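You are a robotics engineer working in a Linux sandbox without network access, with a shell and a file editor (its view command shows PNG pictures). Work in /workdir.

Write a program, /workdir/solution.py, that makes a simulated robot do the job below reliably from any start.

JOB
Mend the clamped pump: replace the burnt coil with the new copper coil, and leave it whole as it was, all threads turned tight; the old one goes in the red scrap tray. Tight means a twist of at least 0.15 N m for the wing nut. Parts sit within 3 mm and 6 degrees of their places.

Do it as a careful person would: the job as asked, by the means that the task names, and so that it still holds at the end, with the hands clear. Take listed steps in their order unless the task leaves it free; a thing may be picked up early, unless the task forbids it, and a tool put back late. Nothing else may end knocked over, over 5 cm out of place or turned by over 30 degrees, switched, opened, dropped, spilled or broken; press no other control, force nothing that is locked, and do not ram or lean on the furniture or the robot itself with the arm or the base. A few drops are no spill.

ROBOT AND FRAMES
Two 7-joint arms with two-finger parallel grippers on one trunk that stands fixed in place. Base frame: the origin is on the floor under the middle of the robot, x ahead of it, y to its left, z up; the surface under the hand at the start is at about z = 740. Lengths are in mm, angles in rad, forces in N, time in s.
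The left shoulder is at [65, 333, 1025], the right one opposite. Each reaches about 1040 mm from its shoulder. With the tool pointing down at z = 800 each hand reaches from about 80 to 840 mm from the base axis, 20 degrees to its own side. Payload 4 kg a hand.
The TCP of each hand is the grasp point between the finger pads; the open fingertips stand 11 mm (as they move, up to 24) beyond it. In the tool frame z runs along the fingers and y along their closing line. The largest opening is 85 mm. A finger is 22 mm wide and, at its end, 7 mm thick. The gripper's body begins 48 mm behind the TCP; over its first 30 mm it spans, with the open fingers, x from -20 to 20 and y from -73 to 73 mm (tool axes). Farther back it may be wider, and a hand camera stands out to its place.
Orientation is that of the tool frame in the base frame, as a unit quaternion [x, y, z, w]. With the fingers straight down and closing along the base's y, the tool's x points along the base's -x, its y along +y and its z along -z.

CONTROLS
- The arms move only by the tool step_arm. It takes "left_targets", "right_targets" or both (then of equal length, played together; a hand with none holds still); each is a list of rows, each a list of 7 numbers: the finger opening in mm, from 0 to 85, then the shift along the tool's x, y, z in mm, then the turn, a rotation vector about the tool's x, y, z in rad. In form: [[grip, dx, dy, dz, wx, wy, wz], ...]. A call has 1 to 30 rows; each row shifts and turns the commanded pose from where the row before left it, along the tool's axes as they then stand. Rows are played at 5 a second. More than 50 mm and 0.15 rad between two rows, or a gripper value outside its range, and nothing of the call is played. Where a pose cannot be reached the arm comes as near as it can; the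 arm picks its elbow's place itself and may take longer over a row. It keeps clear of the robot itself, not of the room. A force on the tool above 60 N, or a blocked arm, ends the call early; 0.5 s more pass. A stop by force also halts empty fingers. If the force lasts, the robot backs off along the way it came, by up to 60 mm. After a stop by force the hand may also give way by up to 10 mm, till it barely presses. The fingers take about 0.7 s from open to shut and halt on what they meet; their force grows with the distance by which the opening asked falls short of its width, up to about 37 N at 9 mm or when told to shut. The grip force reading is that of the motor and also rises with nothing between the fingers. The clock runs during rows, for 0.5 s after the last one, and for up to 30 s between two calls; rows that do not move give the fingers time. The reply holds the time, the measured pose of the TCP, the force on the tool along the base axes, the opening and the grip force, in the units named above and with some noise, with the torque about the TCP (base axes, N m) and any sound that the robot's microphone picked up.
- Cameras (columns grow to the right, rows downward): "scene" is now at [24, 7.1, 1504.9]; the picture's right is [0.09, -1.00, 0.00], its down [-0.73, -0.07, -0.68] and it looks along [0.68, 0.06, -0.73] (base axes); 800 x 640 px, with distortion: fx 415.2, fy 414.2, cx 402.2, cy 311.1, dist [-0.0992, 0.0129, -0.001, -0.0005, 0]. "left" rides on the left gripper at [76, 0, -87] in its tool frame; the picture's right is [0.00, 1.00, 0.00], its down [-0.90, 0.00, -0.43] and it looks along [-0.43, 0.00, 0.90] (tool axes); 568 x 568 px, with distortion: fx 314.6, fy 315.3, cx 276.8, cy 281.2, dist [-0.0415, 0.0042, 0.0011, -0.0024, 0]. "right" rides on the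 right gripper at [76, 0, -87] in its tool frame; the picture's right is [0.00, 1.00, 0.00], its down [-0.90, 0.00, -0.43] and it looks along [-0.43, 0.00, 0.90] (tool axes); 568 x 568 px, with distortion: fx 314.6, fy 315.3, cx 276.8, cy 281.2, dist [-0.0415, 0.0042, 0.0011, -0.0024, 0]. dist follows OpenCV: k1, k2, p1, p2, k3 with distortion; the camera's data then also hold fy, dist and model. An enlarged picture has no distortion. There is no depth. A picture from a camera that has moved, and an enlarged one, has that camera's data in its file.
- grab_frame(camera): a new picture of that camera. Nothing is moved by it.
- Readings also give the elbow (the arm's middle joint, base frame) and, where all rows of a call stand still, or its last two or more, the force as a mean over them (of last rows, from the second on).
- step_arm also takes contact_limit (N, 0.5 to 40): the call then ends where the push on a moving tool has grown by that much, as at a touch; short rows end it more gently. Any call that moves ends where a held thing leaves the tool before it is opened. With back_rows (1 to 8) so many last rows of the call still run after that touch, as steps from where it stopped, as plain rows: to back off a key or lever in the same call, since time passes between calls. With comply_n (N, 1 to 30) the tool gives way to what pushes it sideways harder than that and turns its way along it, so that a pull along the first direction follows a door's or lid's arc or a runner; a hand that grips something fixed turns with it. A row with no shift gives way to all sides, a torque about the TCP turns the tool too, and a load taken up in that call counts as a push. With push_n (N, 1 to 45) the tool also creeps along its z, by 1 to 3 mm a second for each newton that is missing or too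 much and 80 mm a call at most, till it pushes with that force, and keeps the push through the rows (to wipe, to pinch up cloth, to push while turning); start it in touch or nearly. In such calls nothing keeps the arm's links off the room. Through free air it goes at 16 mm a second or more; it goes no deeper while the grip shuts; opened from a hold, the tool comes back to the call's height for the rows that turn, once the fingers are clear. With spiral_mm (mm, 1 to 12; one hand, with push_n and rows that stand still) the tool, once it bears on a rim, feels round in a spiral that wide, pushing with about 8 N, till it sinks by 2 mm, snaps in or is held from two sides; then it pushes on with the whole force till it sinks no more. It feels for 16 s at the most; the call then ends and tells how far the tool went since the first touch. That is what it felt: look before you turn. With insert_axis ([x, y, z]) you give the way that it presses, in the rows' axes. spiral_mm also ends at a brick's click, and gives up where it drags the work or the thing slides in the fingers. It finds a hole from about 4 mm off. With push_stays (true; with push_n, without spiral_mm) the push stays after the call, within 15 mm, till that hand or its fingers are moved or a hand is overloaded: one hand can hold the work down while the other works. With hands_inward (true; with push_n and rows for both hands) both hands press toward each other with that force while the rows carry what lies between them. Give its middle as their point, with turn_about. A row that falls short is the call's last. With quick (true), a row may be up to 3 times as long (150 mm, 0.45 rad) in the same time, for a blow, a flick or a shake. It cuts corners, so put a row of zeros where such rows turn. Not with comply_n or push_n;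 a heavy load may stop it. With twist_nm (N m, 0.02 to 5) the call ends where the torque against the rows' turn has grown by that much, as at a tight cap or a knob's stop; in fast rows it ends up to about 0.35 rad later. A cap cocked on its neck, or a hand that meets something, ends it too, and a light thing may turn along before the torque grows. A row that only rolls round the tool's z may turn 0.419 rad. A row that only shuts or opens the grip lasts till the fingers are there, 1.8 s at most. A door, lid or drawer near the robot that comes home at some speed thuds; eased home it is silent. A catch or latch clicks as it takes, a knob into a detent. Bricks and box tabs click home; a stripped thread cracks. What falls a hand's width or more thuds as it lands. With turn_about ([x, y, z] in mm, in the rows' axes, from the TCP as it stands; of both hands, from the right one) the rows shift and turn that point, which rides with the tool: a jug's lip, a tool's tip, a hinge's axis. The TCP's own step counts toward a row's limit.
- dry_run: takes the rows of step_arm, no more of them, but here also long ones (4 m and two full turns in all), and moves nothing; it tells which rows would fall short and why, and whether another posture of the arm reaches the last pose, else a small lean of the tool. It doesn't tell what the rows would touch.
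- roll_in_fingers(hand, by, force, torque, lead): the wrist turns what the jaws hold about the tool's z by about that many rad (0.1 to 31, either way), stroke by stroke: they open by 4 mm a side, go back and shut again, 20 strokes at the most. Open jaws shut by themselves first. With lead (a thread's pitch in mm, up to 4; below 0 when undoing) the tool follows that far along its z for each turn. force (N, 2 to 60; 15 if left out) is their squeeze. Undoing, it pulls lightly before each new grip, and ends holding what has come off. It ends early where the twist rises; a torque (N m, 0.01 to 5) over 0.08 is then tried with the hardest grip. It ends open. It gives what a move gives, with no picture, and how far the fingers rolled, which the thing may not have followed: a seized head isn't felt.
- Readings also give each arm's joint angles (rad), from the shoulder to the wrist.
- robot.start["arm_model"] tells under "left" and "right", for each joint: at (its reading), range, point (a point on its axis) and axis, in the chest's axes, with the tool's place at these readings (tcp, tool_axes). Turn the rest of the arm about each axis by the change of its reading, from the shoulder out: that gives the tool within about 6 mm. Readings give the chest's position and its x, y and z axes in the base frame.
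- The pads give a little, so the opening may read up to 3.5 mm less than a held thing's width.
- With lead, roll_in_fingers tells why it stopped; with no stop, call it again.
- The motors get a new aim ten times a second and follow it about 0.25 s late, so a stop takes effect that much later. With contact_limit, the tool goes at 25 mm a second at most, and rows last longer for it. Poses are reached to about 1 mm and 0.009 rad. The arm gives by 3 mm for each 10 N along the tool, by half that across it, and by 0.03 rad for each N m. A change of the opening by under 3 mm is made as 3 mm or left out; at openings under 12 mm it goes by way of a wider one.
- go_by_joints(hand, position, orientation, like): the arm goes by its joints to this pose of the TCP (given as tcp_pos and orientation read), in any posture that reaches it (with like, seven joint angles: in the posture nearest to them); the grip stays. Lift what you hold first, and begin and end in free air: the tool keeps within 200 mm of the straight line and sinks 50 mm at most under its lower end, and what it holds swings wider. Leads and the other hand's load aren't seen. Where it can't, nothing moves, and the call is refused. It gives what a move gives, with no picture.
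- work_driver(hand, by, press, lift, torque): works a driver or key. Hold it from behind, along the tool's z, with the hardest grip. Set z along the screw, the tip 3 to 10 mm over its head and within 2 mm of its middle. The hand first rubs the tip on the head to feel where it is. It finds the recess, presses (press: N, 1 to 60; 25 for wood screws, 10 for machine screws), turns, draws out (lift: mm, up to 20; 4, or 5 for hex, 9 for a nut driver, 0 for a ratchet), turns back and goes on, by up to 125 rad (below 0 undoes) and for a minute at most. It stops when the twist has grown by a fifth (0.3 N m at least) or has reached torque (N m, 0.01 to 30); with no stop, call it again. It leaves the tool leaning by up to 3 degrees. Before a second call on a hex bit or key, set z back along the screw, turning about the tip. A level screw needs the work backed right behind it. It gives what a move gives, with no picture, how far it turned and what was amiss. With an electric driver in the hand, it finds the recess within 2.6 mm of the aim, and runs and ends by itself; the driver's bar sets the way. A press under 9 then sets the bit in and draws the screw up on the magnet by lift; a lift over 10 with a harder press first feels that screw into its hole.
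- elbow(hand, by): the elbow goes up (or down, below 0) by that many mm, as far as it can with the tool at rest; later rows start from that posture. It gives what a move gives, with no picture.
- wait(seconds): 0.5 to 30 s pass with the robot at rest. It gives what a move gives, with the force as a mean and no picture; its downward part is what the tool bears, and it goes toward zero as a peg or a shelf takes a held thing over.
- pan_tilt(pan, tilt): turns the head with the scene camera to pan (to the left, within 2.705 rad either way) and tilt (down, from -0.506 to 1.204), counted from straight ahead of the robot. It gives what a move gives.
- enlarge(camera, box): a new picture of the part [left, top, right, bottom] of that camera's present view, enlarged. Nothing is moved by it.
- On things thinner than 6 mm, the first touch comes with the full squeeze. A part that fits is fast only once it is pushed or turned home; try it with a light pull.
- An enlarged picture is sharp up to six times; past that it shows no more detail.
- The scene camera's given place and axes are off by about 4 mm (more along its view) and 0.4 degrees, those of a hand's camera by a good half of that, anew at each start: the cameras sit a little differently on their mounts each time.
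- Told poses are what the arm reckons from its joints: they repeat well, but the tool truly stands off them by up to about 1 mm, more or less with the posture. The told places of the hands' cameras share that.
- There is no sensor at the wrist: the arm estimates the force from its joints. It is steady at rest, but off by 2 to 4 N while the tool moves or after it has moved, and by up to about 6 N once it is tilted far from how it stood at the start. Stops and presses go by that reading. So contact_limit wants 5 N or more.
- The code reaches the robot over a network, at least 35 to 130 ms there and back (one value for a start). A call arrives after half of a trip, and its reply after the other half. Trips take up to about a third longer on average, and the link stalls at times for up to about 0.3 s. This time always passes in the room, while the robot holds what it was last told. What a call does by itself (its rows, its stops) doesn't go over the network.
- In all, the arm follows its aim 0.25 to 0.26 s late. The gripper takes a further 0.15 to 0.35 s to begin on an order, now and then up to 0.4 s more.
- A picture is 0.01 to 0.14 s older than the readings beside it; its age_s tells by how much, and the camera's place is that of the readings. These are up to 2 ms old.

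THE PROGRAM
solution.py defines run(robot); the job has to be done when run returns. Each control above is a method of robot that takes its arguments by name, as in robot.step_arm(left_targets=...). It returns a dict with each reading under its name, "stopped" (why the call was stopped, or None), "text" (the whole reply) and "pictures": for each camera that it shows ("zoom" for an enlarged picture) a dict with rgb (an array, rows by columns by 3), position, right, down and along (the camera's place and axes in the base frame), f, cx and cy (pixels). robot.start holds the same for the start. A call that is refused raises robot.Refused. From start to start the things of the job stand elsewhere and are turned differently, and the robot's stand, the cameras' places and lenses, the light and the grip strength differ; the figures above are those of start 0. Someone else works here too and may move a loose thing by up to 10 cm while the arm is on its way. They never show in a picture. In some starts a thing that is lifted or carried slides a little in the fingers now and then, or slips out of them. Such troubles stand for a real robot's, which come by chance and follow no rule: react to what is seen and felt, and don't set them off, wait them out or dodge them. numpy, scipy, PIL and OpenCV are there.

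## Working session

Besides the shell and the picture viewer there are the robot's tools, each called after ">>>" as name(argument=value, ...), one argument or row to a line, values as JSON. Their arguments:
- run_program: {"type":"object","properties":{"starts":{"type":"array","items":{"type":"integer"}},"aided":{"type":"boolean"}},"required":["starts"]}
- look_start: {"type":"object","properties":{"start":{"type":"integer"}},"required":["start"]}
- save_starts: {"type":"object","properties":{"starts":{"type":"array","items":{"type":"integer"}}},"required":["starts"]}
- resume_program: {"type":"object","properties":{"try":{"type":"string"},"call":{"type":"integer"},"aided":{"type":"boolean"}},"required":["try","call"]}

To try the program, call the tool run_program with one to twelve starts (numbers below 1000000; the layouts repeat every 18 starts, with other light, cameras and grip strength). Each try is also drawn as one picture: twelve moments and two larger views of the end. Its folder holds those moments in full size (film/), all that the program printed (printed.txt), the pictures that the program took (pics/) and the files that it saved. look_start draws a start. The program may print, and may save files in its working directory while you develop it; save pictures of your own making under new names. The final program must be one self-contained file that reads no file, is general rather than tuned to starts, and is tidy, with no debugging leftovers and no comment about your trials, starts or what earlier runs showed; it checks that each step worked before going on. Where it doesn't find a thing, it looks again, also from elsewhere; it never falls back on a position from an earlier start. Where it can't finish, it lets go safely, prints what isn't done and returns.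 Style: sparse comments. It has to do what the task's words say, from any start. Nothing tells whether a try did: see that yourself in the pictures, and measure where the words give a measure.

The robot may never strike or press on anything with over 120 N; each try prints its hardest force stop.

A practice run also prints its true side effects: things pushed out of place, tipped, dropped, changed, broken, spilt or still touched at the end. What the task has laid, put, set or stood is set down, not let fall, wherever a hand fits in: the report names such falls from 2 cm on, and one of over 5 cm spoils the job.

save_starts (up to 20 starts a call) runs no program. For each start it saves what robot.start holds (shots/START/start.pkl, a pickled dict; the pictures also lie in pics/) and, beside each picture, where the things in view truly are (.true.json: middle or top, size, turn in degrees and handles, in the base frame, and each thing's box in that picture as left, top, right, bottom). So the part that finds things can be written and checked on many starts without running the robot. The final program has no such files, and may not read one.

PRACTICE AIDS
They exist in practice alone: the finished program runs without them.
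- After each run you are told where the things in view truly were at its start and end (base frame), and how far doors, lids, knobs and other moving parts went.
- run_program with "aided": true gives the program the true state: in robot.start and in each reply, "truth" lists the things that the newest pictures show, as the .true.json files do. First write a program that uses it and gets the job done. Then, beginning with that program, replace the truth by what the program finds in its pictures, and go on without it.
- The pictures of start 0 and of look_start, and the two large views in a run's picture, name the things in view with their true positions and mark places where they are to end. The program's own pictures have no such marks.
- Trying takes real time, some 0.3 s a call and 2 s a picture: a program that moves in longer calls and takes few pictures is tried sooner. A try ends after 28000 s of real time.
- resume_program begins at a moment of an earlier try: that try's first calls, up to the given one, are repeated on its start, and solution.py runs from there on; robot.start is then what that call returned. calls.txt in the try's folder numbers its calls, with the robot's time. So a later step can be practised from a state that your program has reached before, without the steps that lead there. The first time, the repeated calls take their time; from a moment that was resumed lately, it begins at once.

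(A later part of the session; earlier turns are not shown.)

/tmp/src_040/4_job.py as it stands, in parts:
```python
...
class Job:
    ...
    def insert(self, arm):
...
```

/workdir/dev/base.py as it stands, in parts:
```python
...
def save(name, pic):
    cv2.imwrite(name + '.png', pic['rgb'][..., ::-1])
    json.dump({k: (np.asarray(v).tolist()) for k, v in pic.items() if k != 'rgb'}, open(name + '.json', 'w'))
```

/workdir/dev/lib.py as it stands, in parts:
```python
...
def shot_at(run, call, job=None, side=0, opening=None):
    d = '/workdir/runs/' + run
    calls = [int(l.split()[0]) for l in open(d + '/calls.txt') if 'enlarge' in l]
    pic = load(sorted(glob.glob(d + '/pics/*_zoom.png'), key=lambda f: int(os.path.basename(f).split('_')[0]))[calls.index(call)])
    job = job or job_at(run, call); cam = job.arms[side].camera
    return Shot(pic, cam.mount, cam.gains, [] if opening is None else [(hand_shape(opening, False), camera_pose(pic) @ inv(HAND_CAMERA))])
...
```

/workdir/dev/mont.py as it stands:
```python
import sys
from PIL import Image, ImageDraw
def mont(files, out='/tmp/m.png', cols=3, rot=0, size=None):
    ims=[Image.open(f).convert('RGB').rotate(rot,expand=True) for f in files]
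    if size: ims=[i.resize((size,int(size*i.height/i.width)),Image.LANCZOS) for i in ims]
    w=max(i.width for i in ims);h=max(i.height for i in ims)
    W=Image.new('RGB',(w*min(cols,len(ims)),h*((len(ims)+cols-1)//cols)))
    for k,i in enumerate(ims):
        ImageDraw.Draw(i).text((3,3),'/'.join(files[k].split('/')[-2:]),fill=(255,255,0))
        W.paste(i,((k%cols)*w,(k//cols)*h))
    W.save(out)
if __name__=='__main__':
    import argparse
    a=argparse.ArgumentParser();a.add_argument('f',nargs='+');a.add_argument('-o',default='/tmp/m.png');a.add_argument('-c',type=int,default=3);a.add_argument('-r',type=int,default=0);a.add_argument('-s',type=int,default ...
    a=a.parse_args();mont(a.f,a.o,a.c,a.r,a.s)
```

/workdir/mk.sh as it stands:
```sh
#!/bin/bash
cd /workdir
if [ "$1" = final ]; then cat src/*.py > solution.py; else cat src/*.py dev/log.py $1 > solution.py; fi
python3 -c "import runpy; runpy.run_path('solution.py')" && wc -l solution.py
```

```bash
cd /workdir && for r in 041_start86 041_start567901 040_start82 041_start88 040_start72; do echo == $r; ls runs/$r/pics | grep png | sed 's/_zoom.png//; s/.png//' | tr '\n' ' '; echo; done; cat dev/log.py
```

```text
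== 041_start86
000_left 000_right 000_scene 005 006 007 008 009 010 011 018 022 025 029 034 035 143 146 147 248 253 254 265 271 275 276 285 290 294 295 307 312 315 318 319 331 332 338 343 353 354 364 365 369 380 381 391 392 396 405 406 416 417 419 420 421 425 435 436 446 447 451 462 466 467 471 482 495 496 596 607 621 622 
== 041_start567901
000_left 000_right 000_scene 005 006 007 008 009 010 011 012 013 015 016 017 024 028 031 035 038 039 040 044 045 162 166 167 272 276 277 288 293 298 299 307 313 317 318 330 335 338 341 342 354 355 364 368 378 379 390 391 395 403 404 414 415 419 430 431 441 442 444 445 446 450 460 461 471 472 476 485 490 491 495 505 517 518 627 637 647 648 
== 040_start82
000_left 000_right 000_scene 005 006 007 008 009 010 011 018 022 025 029 034 035 147 150 151 253 257 258 270 275 279 280 292 298 302 303 311 317 320 323 324 336 341 345 354 355 361 365 377 378 388 389 394 402 403 412 413 418 425 426 435 436 438 439 440 445 457 463 464 469 479 480 489 490 494 504 517 518 624 635 648 649 
== 041_start88
000_left 000_right 000_scene 005 006 007 008 009 010 011 012 014 015 021 025 029 032 038 039 157 161 162 263 267 268 277 282 286 287 296 301 306 307 322 323 326 330 331 342 343 353 357 367 368 377 378 385 392 393 403 404 408 418 419 429 430 432 433 434 438 448 449 453 461 462 471 472 476 489 500 501 601 610 622 623 
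== 040_start72
000_left 000_right 000_scene 005 006 007 008 009 010 011 012 014 015 016 023 027 030 034 039 040 152 156 157 259 263 264 275 280 284 285 295 300 306 307 315 320 324 327 328 338 339 346 350 361 362 372 373 377 387 388 392 400 401 412 413 417 427 428 434 435 437 438 439 443 451 452 459 460 464 473 484 485 591 602 615 616 


# ==== dev logging
import traceback, time as _time
np.set_printoptions(precision=1, suppress=True, linewidth=220)
_S = dict(t=0, n=0, truth=[], calls=0, depth=0)
def _ps(p): return 'None' if p is None else '%s y%.1f l%.1f' % (p[:3, 3], np.degrees(heading(p)), np.degrees(lean(p)))
def _log(*a): print('%4d %6.1f' % (_S['calls'], _S['t']), ' ' * _S['depth'], *a, flush=True)
_NAMES = {'left wing nut': 'wing nut', 'right wing nut': 'wing nut', 'cover': 'volute cover', 'new coil': 'new copper coil', 'scrap tray': 'red scrap tray'}
def _tr(part):
    out = [t for t in _S['truth'] if t['name'] == _NAMES.get(part.name, part.name) and 'centre' in t]
    if not out or part.pose is None: return ''
    t = min(out, key=lambda t: norm(np.array(t['centre']) - part.middle))
    return 'TRUE %s foot %s y%s t%s' % (t['centre'][:2], t['foot_top_z'][0], t['yaw'] + 90, t['tilt'])
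class _Robot:
    def __init__(s, r): s._r = r; s.start = r.start; s.Refused = r.Refused
    def __getattr__(s, n):
        f = getattr(s._r, n)
        def g(**k):
            rep = f(**k); _S['calls'] += 1
            _S['t'] = rep.get('time_s', _S['t']); _S['truth'] = rep.get('truth', _S['truth'])
            extra = [l for l in rep['text'].split('\n') if l.startswith(('sound', 'heard', 'micro')) or 'thud' in l or 'crack' in l or 'click' in l]
            if rep.get('stopped') or extra: _log('  stop:', (rep.get('stopped') or '')[:90], extra or '', [l for l in rep['text'].split('\n') if 'first touch' in l] or '')
            job = _S.get('job'); _S['F'] = {s: rep.get(s + '_ft_force') for s in ('left', 'right')}
            for t in rep.get('truth', []):
                if 'centre' not in t or t['name'] in ('pump impeller', 'seal ring', 'wing nut', 'thumb nut', 'shop towel'): continue
                if sum(u['name'] == t['name'] for u in rep['truth']) > 1: continue
                old = _S.setdefault('last', {}).get(t['name']); now = np.r_[t['centre'], t['yaw'] / 1.5]
                busy = _S.get('busy') is not None and _NAMES.get(_S['busy'].name, _S['busy'].name) == t['name']
                if old is not None and not busy and 1.5 < norm(now - old[0]) < 100 and not old[2]: _log('  TRUE MOVED', t['name'], now - old[0], 'since', old[1])
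                _S['last'][t['name']] = (now, _S['calls'], busy)
            for arm in job.arms if job and _S['truth'] else []:
                if arm.load and arm.load.place == 'hand' and arm.side + '_tcp_pos' in rep:
                    tool = frame(rep[arm.side + '_tcp_pos'], Rotation.from_quat(rep[arm.side + '_orientation']).as_matrix())
                    out = [t for t in _S['truth'] if t['name'] == _NAMES.get(arm.load.name, arm.load.name) and 'centre' in t]
                    if not out: continue
                    t = min(out, key=lambda t: norm(np.array(t['centre']) - tool[:3, 3]))
                    rel = apply(inv(tool), t['centre']); old = _S.get('rel')
                    if old is None or old[0] is not arm.load.grip or old[2] is not arm.load: _S['rel'] = (arm.load.grip, rel, arm.load)
                    elif norm(rel - old[1]) > 3:
                        _log('  TRUE SLIDE', arm.load.name, rel - old[1], 'tilt', t['tilt'], 'foot', t['foot_top_z'][0]); _S['rel'] = (arm.load.grip, rel, arm.load)
                if not arm.load: _S['rel'] = None if not any(a.load for a in job.arms) else _S.get('rel')
            return rep
        return g
def _draw(shot, shape, pose, others, text):
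    im = shot.rgb.copy()
    for u, v in shot.outline(shape, pose, others)[1]: cv2.circle(im, (int(round(u)), int(round(v))), 1, (0, 255, 0), -1)
    cv2.putText(im, text, (4, 34), 0, 0.7, (255, 255, 0), 2)
    cv2.imwrite('v%04d.jpg' % _S['calls'], im[..., ::-1], [1, 80])
_match = match
def match(shot, shape, poses, shifts, step, play, others=(), axes=np.eye(3), keep=4):
    t = _time.process_time()
    m, p = _match(shot, shape, poses, shifts, step, play, others, axes, keep)
    name = next((k for k, v in globals().items() if v is shape), 'PUMP')
    _log('  match %s %.2f (tint %.2f)' % (name, m, shot.tint_share(shape, p, others)), _ps(p), 'cpu %.1f' % (_time.process_time() - t))
    _draw(shot, shape, p, others, '%s %.2f' % (name, m))
    return m, p
def _wrap(name, after=None):
    f = getattr(Job, name)
    def g(self, *a, **k):
        words = [x.name if isinstance(x, Part) else x.side if isinstance(x, Arm) else x for x in a if isinstance(x, (Part, Arm, str, int, float))]
        if after is None: _log(name, *words)
        if name == 'take': _S['busy'] = a[1]
        _S['depth'] += 1
        try: r = f(self, *a, **k)
        finally: _S['depth'] -= 1
        if after: _log(name, *words, '->', *after(self, r, *a))
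        return r
    setattr(Job, name, g)
for _n in ('deliver', 'search', 'take', 'set_down', 'insert', 'unscrew', 'start_thread', 'tighten', 'tell_coils', 'hunt_on_pump'): _wrap(_n)
_wrap('calibrate', lambda s, r, arm: (_ps(s.pump), 'level %.1f' % arm.level, arm.camera.mount[:3, 3], rotvec(arm.camera.mount) * 1000))
_wrap('search', lambda s, r, part: (part.place, _ps(part.pose), _tr(part)))
_wrap('refit_pump', lambda s, r, *a: (_ps(s.pump),))
_wrap('look', lambda s, r, arm, part: (r, _ps(part.pose), _tr(part)))
_wrap('look_at_load', lambda s, r, arm: (r, 'slid', (arm.load.in_hand @ arm.load.grip.pose)[:3, 3], np.degrees(rotvec(arm.load.in_hand @ arm.load.grip.pose)), _ps(arm.load.pose), _tr(arm.load)))
_wrap('lower', lambda s, r, arm, goal, lim: ('gap %.1f' % r, 'off', (arm.load.pose - goal)[:2, 3], _tr(arm.load)))
_wrap('feel_in', lambda s, r, arm, goal: ('gap %.1f' % r, 'off', (arm.load.pose - goal)[:2, 3], _tr(arm.load)))
_wrap('shut_on', lambda s, r, arm, part, grip: (arm.width, arm.pose[:3, 3], 'j', arm.joints, _tr(part)))
_wrap("turn_nut", lambda s, r, arm, *a: ("%.2f" % arm.load.unscrewed, "w", arm.width, "Mz %.2f" % arm.moment[2]) + ((arm.pose[:3, 3], _tr(arm.load)) if abs(a[0]) > 2 else ()))
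_wrap('comes_off', lambda s, r, arm: (r, arm.pose[:3, 3]))
_wrap('let_go', lambda s, r, arm, place: ('Mz %.2f' % arm.moment[2],))
_wrap('plan', lambda s, r, part, grips, goals: (len(grips), len(goals), r and '%s w%.1f flaw %.1f low %d slant %.0f roll %.0f -> lean %.0f' % (r[0].side, r[1].width, r[1].flaw, r[1].low, np.degrees(slant(part.pose @ r[1].pose)), np.degrees(np.arcsin((part.pose @ r[1].pose)[2, 1])), np.degrees(lean(part.stance(inv(r[1].pose)))))))
_so = Job.shut_on
def _so2(self, arm, part, grip):
    o = arm.open_to
    def spy(w):
        o(w)
        if w == 0: _S['w'] = arm.width
    arm.open_to = spy
    try: _so(self, arm, part, grip)
    except Mishap: _log('MISS width', _S.get('w'), 'for %.1f' % grip.width, _tr(part)); raise
    finally: del arm.open_to
Job.shut_on = _so2
_mv, _se = Arm.move, Arm.settle
def _why(f, word):
    def g(self, target, *a, **k):
        try: return f(self, target, *a, **k)
        except Mishap as m:
            if word in str(m): _log('WHY', word, self.side, 'at', self.pose[:3, 3], 'tool z', self.pose[:3, 2] * 100, 'x', self.pose[:3, 0] * 100, 'short', (target - self.pose)[:3, 3], np.degrees(rotvec(inv(self.pose) @ target)), 'j', self.joints, 'want', self.posture(target), 'F', _S.get('F', {}).get(self.side))
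            raise
    return g
Arm.move, Arm.settle = _why(_mv, 'met'), _why(_se, 'short')
_wrap('make_room'); _wrap('check_housing')
import pickle as _pk
def _dump(job):
    if any(a.load for a in job.arms) or job.clutter is None: return
    st = dict(pump=job.pump, level=job.level, bare=np.packbits(job.bare), clutter=np.packbits(job.clutter), step=_S.get('step'), ring=job.ring in job.parts, calls=_S['calls'],
              parts={p.name: {k: getattr(p, k) for k in ('pose', 'place', 'unscrewed', 'slack', 'seat')} for p in job.parts},
              arms=[(a.camera.mount, a.level, a.opening, a.resting) for a in job.arms], D=_S.get('D'))
    _pk.dump(st, open('state%04d.pkl' % _S['calls'], 'wb'))
_free = Job.free_hands
def _fh(self): _free(self); _dump(self)
Job.free_hands = _fh
_steps = Job.steps
def _st(self):
    def mark(i, f):
        def g(): _S['step'] = i; f()
        return g
    return [(n, mark(i, f)) for i, (n, f) in enumerate(_steps(self))][_S.get('from', 0):]
Job.steps = _st
_init = Job.__init__
def _i(self, r):
    if 'RESUME' not in globals():
        _init(self, r); _S['job'] = self
        return _pk.dump({k: v for k, v in r.start.items() if k != 'truth'}, open('start.pkl', 'wb'))
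    now, r.start = r.start, _pk.loads(RESUME[0]); st = _pk.loads(RESUME[1])
    _pk.dump(r.start, open('start.pkl', 'wb'))
    _init(self, r); _S['job'] = self
    shape = Plan.POINTS.shape[:2]; un = lambda a: np.unpackbits(a)[:shape[0] * shape[1]].reshape(shape)
    self.pump, self.level, self.bare, self.clutter = st['pump'], st['level'], un(st['bare']), un(st['clutter']) > 0
    if st['ring']: self.parts.append(self.ring); self.housing.shape = BARE_HOUSING
    for p in self.parts: p.__dict__.update(st['parts'][p.name])
    if 'left_tcp_pos' not in now: now = r.wait(seconds=0.5); _S['calls'] = 1
    for a, s in zip(self.arms, st['arms']): a.camera.mount, a.level, a.opening, a.resting = s; a.level = {True: self.level, False: None}.get(a.level, a.level); a.read(now)
    _S['from'], _S['D'] = st['step'], st['D']; _S['calls'] += st['calls']
    if st['ring'] and st['step'] == 12: self.parts.remove(self.ring)
Job.__init__ = _i
_run = run
def run(robot):
    try: _run(_Robot(robot))
    except Exception: traceback.print_exc(); print(traceback.format_exc())
    _log('END'); print('\n' * 3000)
```

```bash
cd /workdir && python3 - <<'E'
import glob,sys
sys.path.insert(0,'dev')
from mont import mont
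def f(r,ns): return [f'runs/{r}/pics/{n:03d}_zoom.png' for n in ns]
mont(f('041_start86',[451,462,466,467,471,482])+f('041_start567901',[476,485,490,491,495,505])+f('040_start82',[311,317,320,323,324,336])+f('040_start82',[440,445,457,463,464,469]),'/tmp/m.png',6,0,260)
mont(f('041_start88',[368,377,378,385,392,393])+f('041_start88',[434,438,448,449,453,461])+f('040_start72',[346,350,361,362,372,373])+f('040_start72',[377,387,388,392,400,401]),'/tmp/m2.png',6,0,260)
E
```

```text
(no output)
```

View /tmp/m.png

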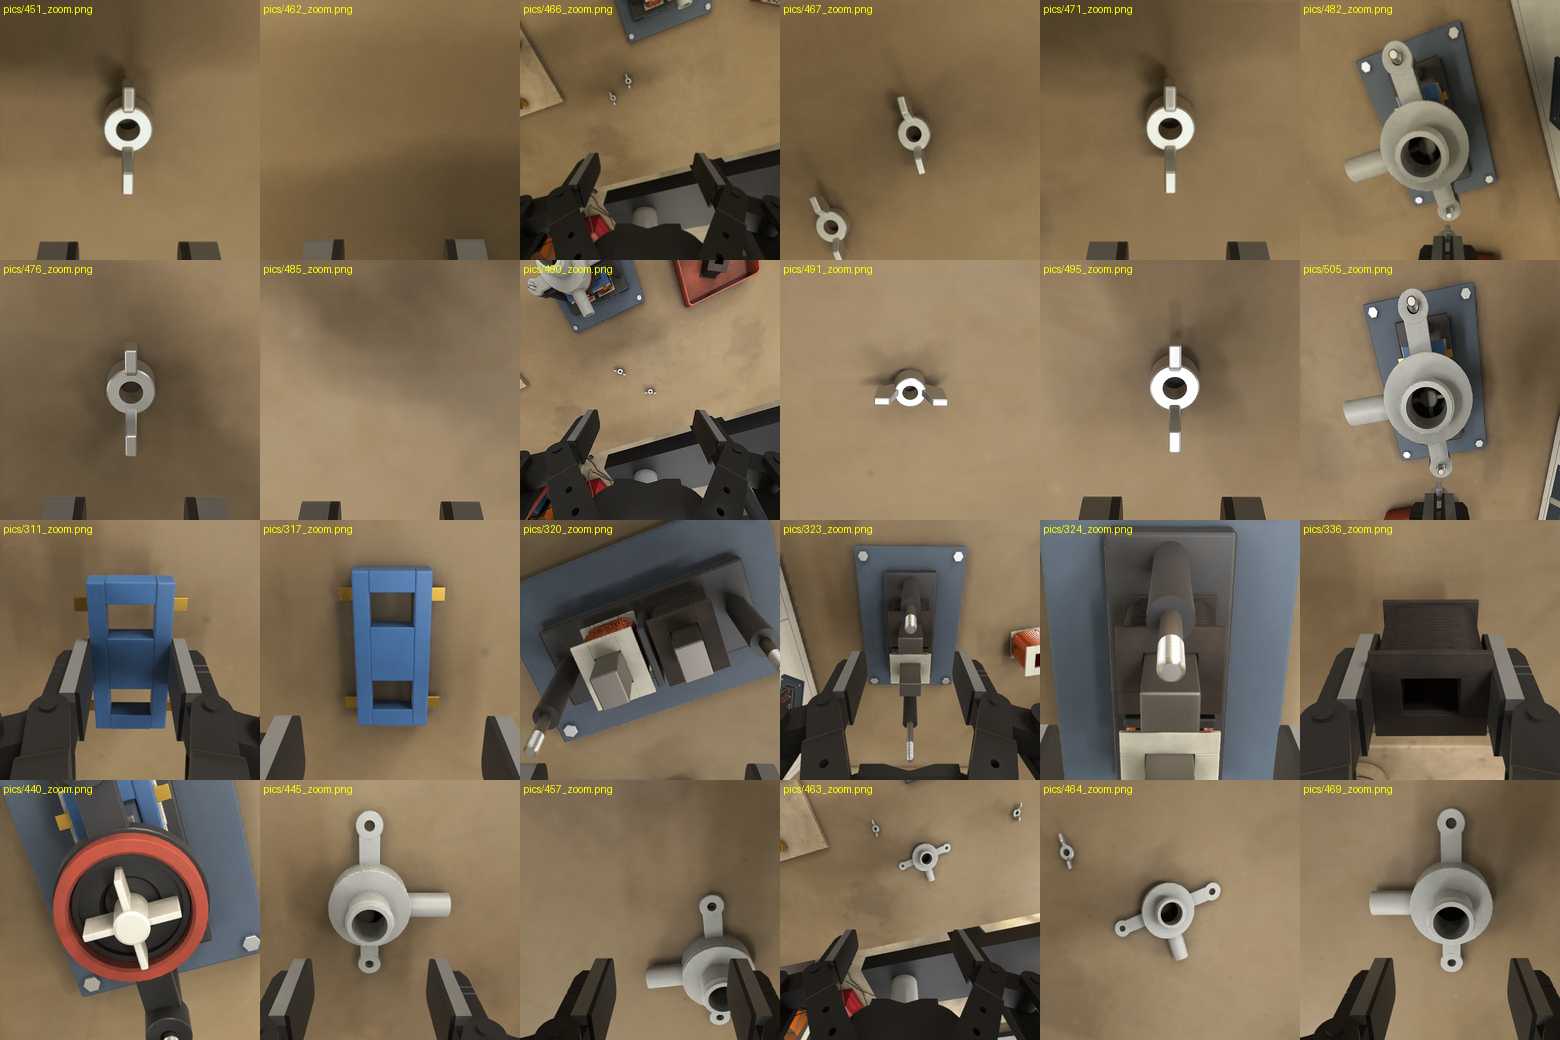

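View /tmp/m2.png

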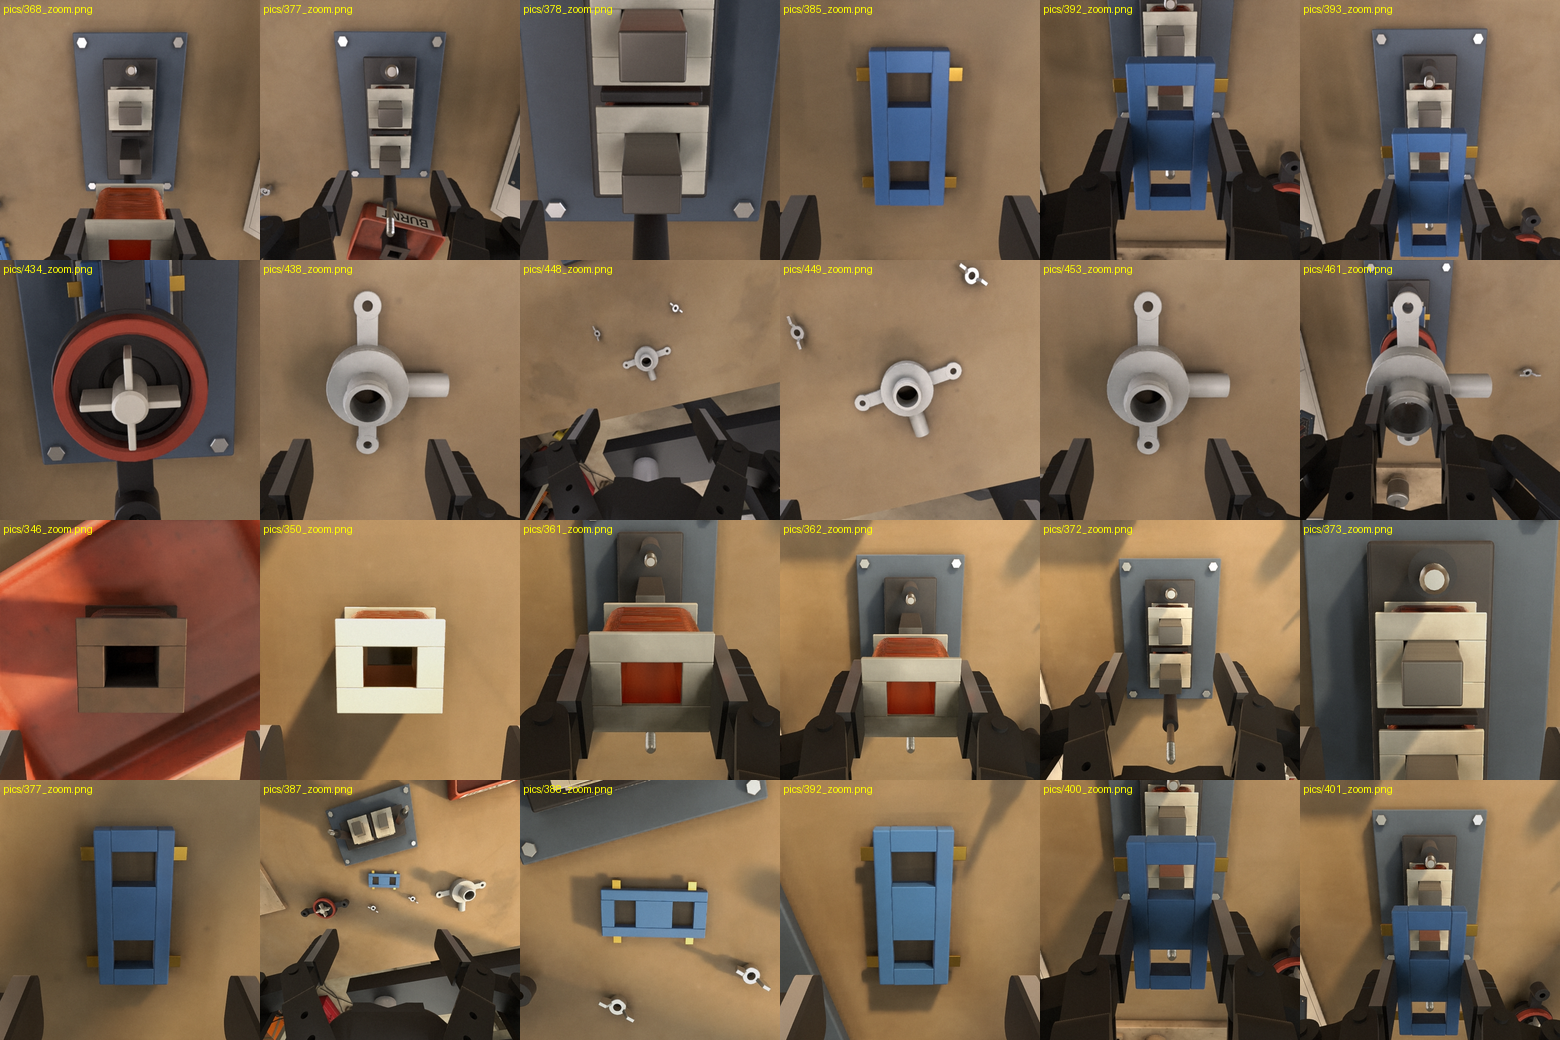

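```bash
cd /workdir && cp solution.py /tmp/final_040.py && cmp solution.py runs/041_start88/solution.py && echo same && tail -1 runs/041_start88/calls.txt runs/040_start72/calls.txt 2>/dev/null; tail -n 1 runs/041_start88/calls.txt; tail -n 1 runs/040_start72/calls.txt
cat > solution.py <<'E'
def run(robot):
    reply = robot.grab_frame(camera='scene')
    for t in reply.get('truth', []):
        if 'centre' in t and t['name'] != 'thumb nut':
            print(t['name'], t['centre'], 'yaw', t.get('yaw'), 'tilt', t.get('tilt'))
E
```

```text
same
663 1144.1 s go_by_joints
653 1126.0 s go_by_joints
```

>>> resume_program(
  try="041_start88",
  call=663,
  aided=true,
)

```text
start 88: the program ran to its end; ended at 1144 s after 1 calls; force stops 0; side effects: none; picture: runs/042_start88/film.png
truly, at the start (base frame, mm): copper coil middle [718.0, 271.0, 783.0], turned -90.0 degrees; new copper coil middle [755.0, 398.0, 759.0], turned -29.0 degrees; terminal bridge middle [718.0, 250.0, 807.0], turned -90.0 degrees; rotor housing middle [718.0, 250.0, 833.0], turned -90.0 degrees; seal ring middle [718.0, 250.0, 848.0], turned -90.0 degrees; volute cover middle [704.0, 250.0, 875.0], turned -90.0 degrees; wing nut middle [718.0, 303.0, 867.0], turned -90.0 degrees; wing nut middle [718.0, 197.0, 867.0], turned -90.0 degrees; burnt coil middle [718.0, 229.0, 783.0], turned -90.0 degrees; red scrap tray top [726.0, 51.0, 744.0], turned -19.0 degrees
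truly, at the end (base frame, mm): copper coil middle [718.0, 271.0, 783.0], turned -90.0 degrees; new copper coil middle [718.0, 229.0, 783.0], turned 90.0 degrees; terminal bridge middle [718.0, 249.0, 807.0], turned -90.0 degrees; rotor housing middle [718.0, 249.0, 833.0], turned -90.0 degrees; seal ring middle [718.0, 250.0, 848.0], turned -91.0 degrees; volute cover middle [704.0, 250.0, 875.0], turned -91.0 degrees; wing nut middle [718.0, 303.0, 867.0], turned -37.0 degrees; wing nut middle [718.0, 197.0, 867.0], turned -46.0 degrees; burnt coil middle [726.0, 50.0, 763.0], turned 71.0 degrees; red scrap tray top [726.0, 51.0, 744.0], turned -19.0 degrees
copper coil [718.0, 271.0, 783.0] yaw -90.0 tilt 0
new copper coil [718.0, 229.0, 783.0] yaw 90.0 tilt 0
terminal bridge [718.0, 249.0, 807.0] yaw -90.0 tilt 0
rotor housing [718.0, 249.0, 833.0] yaw -90.0 tilt 0
seal ring [718.0, 250.0, 848.0] yaw -91.0 tilt 0
volute cover [704.0, 250.0, 875.0] yaw -91.0 tilt 0
wing nut [718.0, 303.0, 867.0] yaw -37.0 tilt 0
wing nut [718.0, 197.0, 867.0] yaw -46.0 tilt 0
burnt coil [726.0, 50.0, 763.0] yaw 71.0 tilt 0
```

>>> resume_program(
  try="040_start72",
  call=653,
  aided=true,
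)

```text
start 72: the program ran to its end; ended at 1126 s after 1 calls; force stops 0; side effects: none; picture: runs/043_start72/film.png
truly, at the start (base frame, mm): copper coil middle [668.0, 221.0, 783.0], turned -90.0 degrees; new copper coil middle [595.0, -68.0, 759.0], turned -94.0 degrees; terminal bridge middle [668.0, 200.0, 807.0], turned -90.0 degrees; rotor housing middle [668.0, 200.0, 833.0], turned -90.0 degrees; seal ring middle [668.0, 200.0, 848.0], turned -90.0 degrees; volute cover middle [654.0, 200.0, 875.0], turned -90.0 degrees; wing nut middle [668.0, 253.0, 867.0], turned -90.0 degrees; wing nut middle [668.0, 147.0, 867.0], turned -90.0 degrees; burnt coil middle [668.0, 179.0, 783.0], turned -90.0 degrees; red scrap tray top [728.0, -20.0, 744.0], turned -90.0 degrees
truly, at the end (base frame, mm): copper coil middle [668.0, 221.0, 783.0], turned -90.0 degrees; new copper coil middle [668.0, 178.0, 783.0], turned -90.0 degrees; terminal bridge middle [668.0, 200.0, 807.0], turned -90.0 degrees; rotor housing middle [668.0, 199.0, 833.0], turned -90.0 degrees; seal ring middle [669.0, 199.0, 848.0], turned -90.0 degrees; volute cover middle [654.0, 200.0, 875.0], turned -91.0 degrees; wing nut middle [668.0, 253.0, 867.0], turned -41.0 degrees; wing nut middle [668.0, 147.0, 867.0], turned -51.0 degrees; burnt coil middle [728.0, -20.0, 763.0], turned -30.0 degrees; red scrap tray top [728.0, -20.0, 744.0], turned -90.0 degrees; thumb nut middle [576.0, 573.0, 759.0], turned -90.0 degrees
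copper coil [668.0, 221.0, 783.0] yaw -90.0 tilt 0
new copper coil [668.0, 178.0, 783.0] yaw -90.0 tilt 0
terminal bridge [668.0, 200.0, 807.0] yaw -90.0 tilt 0
rotor housing [668.0, 199.0, 833.0] yaw -90.0 tilt 0
seal ring [669.0, 199.0, 848.0] yaw -90.0 tilt 0
volute cover [654.0, 200.0, 875.0] yaw -91.0 tilt 0
wing nut [668.0, 253.0, 867.0] yaw -41.0 tilt 0
wing nut [668.0, 147.0, 867.0] yaw -51.0 tilt 0
burnt coil [728.0, -20.0, 763.0] yaw -30.0 tilt 0
```

```bash
cd /workdir && ./mk.sh final && cmp solution.py /tmp/final_040.py && echo restored
```

```text
1693 solution.py
restored
```

```bash
cd /workdir && cmp solution.py runs/041_start567901/solution.py && echo identical; grep -n -E "^import|^from|open\(|truth|pickle|imwrite|\.save|print\(|sleep" solution.py; echo ---; grep -n "#" solution.py | cut -c1-150; python3 -m pyflakes solution.py 2>/dev/null; python3 - <<'E'
import glob
from PIL import Image, ImageDraw
ds=[f'runs/041_start{s}' for s in (1001,84,85,86,87,88,89,123457,234568,345679,456790,567901)]
W=Image.new('RGB',(3*520,4*260))
for k,d in enumerate(ds):
    im=Image.open(sorted(glob.glob(d+'/film/*.png'))[-1]).convert('RGB')
    w,h=im.size
    im=im.crop((int(w*.28),int(h*.31),int(w*.78),int(h*.31)+int(w*.25))).resize((520,260),Image.LANCZOS)
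    ImageDraw.Draw(im).text((3,3),d,fill=(255,255,0)); W.paste(im,((k%3)*520,(k//3)*260))
W.save('/tmp/m.png')
E
```

```text
identical
6:import contextlib
7:import copy
8:import functools
9:import itertools
10:import operator
12:import cv2
13:import numpy as np
14:from scipy.spatial.transform import Rotation
1562:                print(f'The {nut.name} is tight at {twist:.2f} N m.')
1612:                print(f'Trying again: {mishap}.')
1692:        print(f'Stopped: {trouble}. Not done: {"; ".join(name for name, _ in steps)}.')
---
23:# ---------------------------------------------------------------- geometry
108:# ------------------------------------------------------------------ shapes
124:        # An edge is its two ends and the normals of its two faces.
276:# ------------------------------------------------------------------ vision
358:        keep &= clear.sum() > 0.3 * len(clear)  # a sliver would fit anywhere
424:        weight = 1 / (np.bincount(way)[way] + len(way) / 8)  # one long edge must not outvote the rest
576:# -------------------------------------------------------------------- arms
725:# ------------------------------------------------------------------- parts
877:# --------------------------------------------------------------------- job
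899:    # ---- what is where
949:    # ---- seeing
1028:        if part is self.housing:  # a fall may have shaken the ring off
1154:        if part in self.nuts:  # the pads hide it
1171:    # ---- getting about
1215:        if arm.level != self.level:  # each arm reckons heights a little differently
1219:    # ---- planning
1326:    # ---- handling
1361:        if grip.low:  # both tips have to reach the bench, however the part is now seen to lean
1459:    # ---- wing nuts
1559:                if nut.unscrewed > 1.5:  # it binds too early
1566:    # ---- the whole
```

View /tmp/m.png

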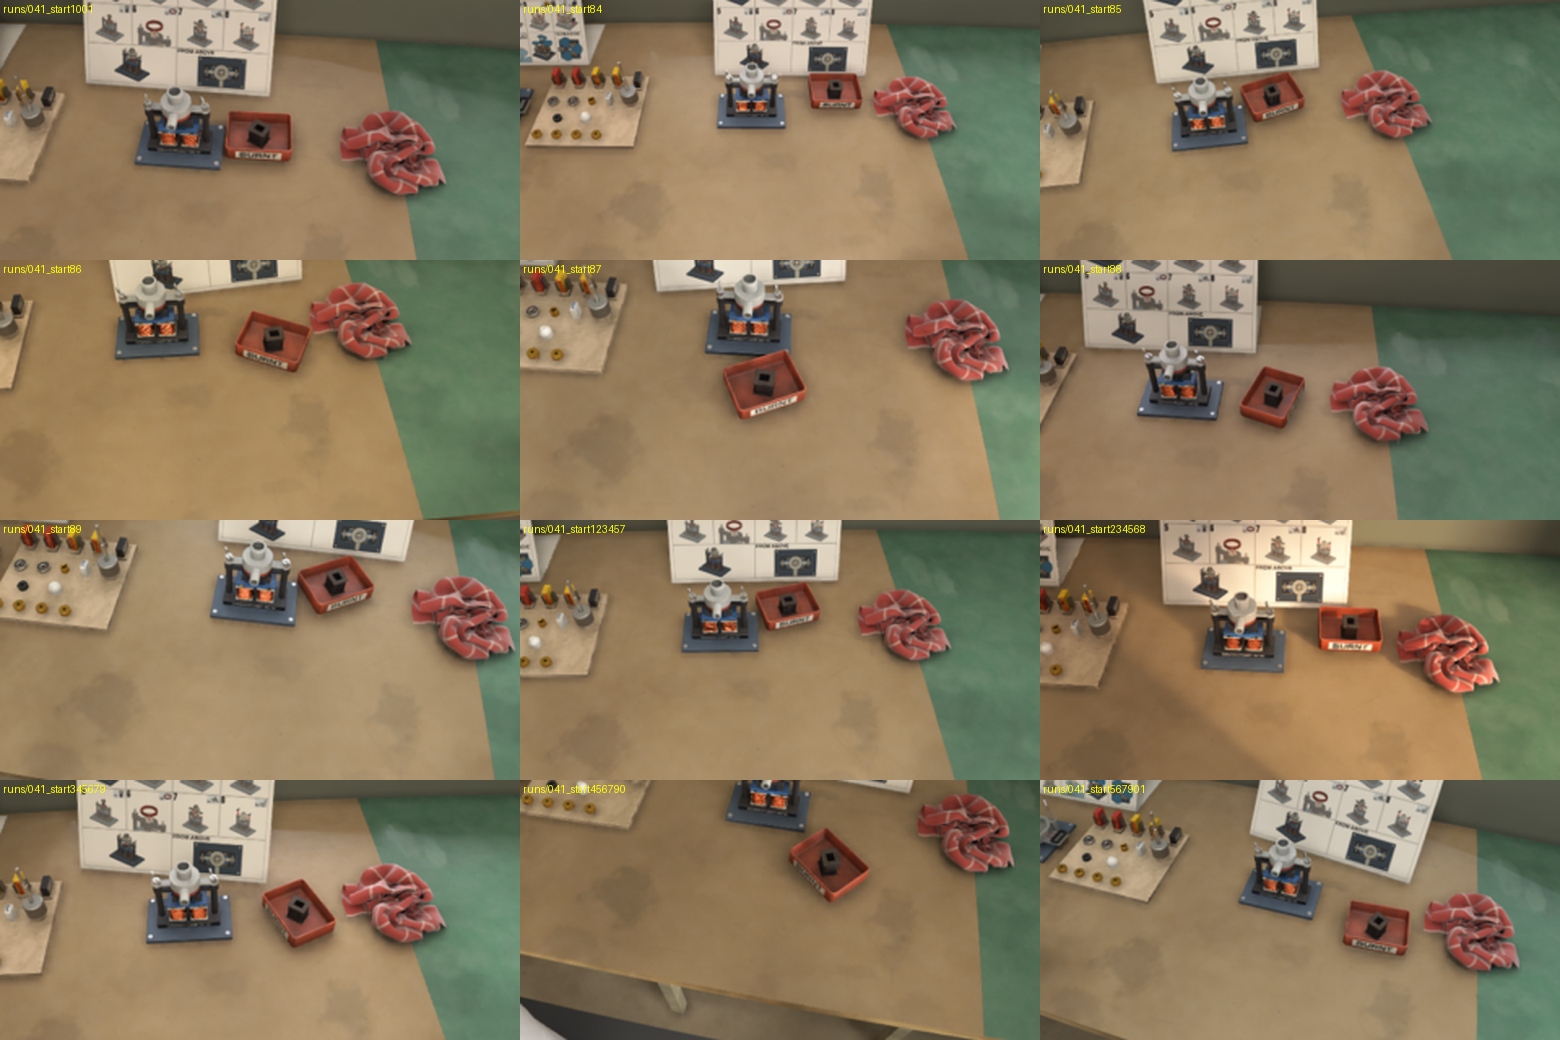

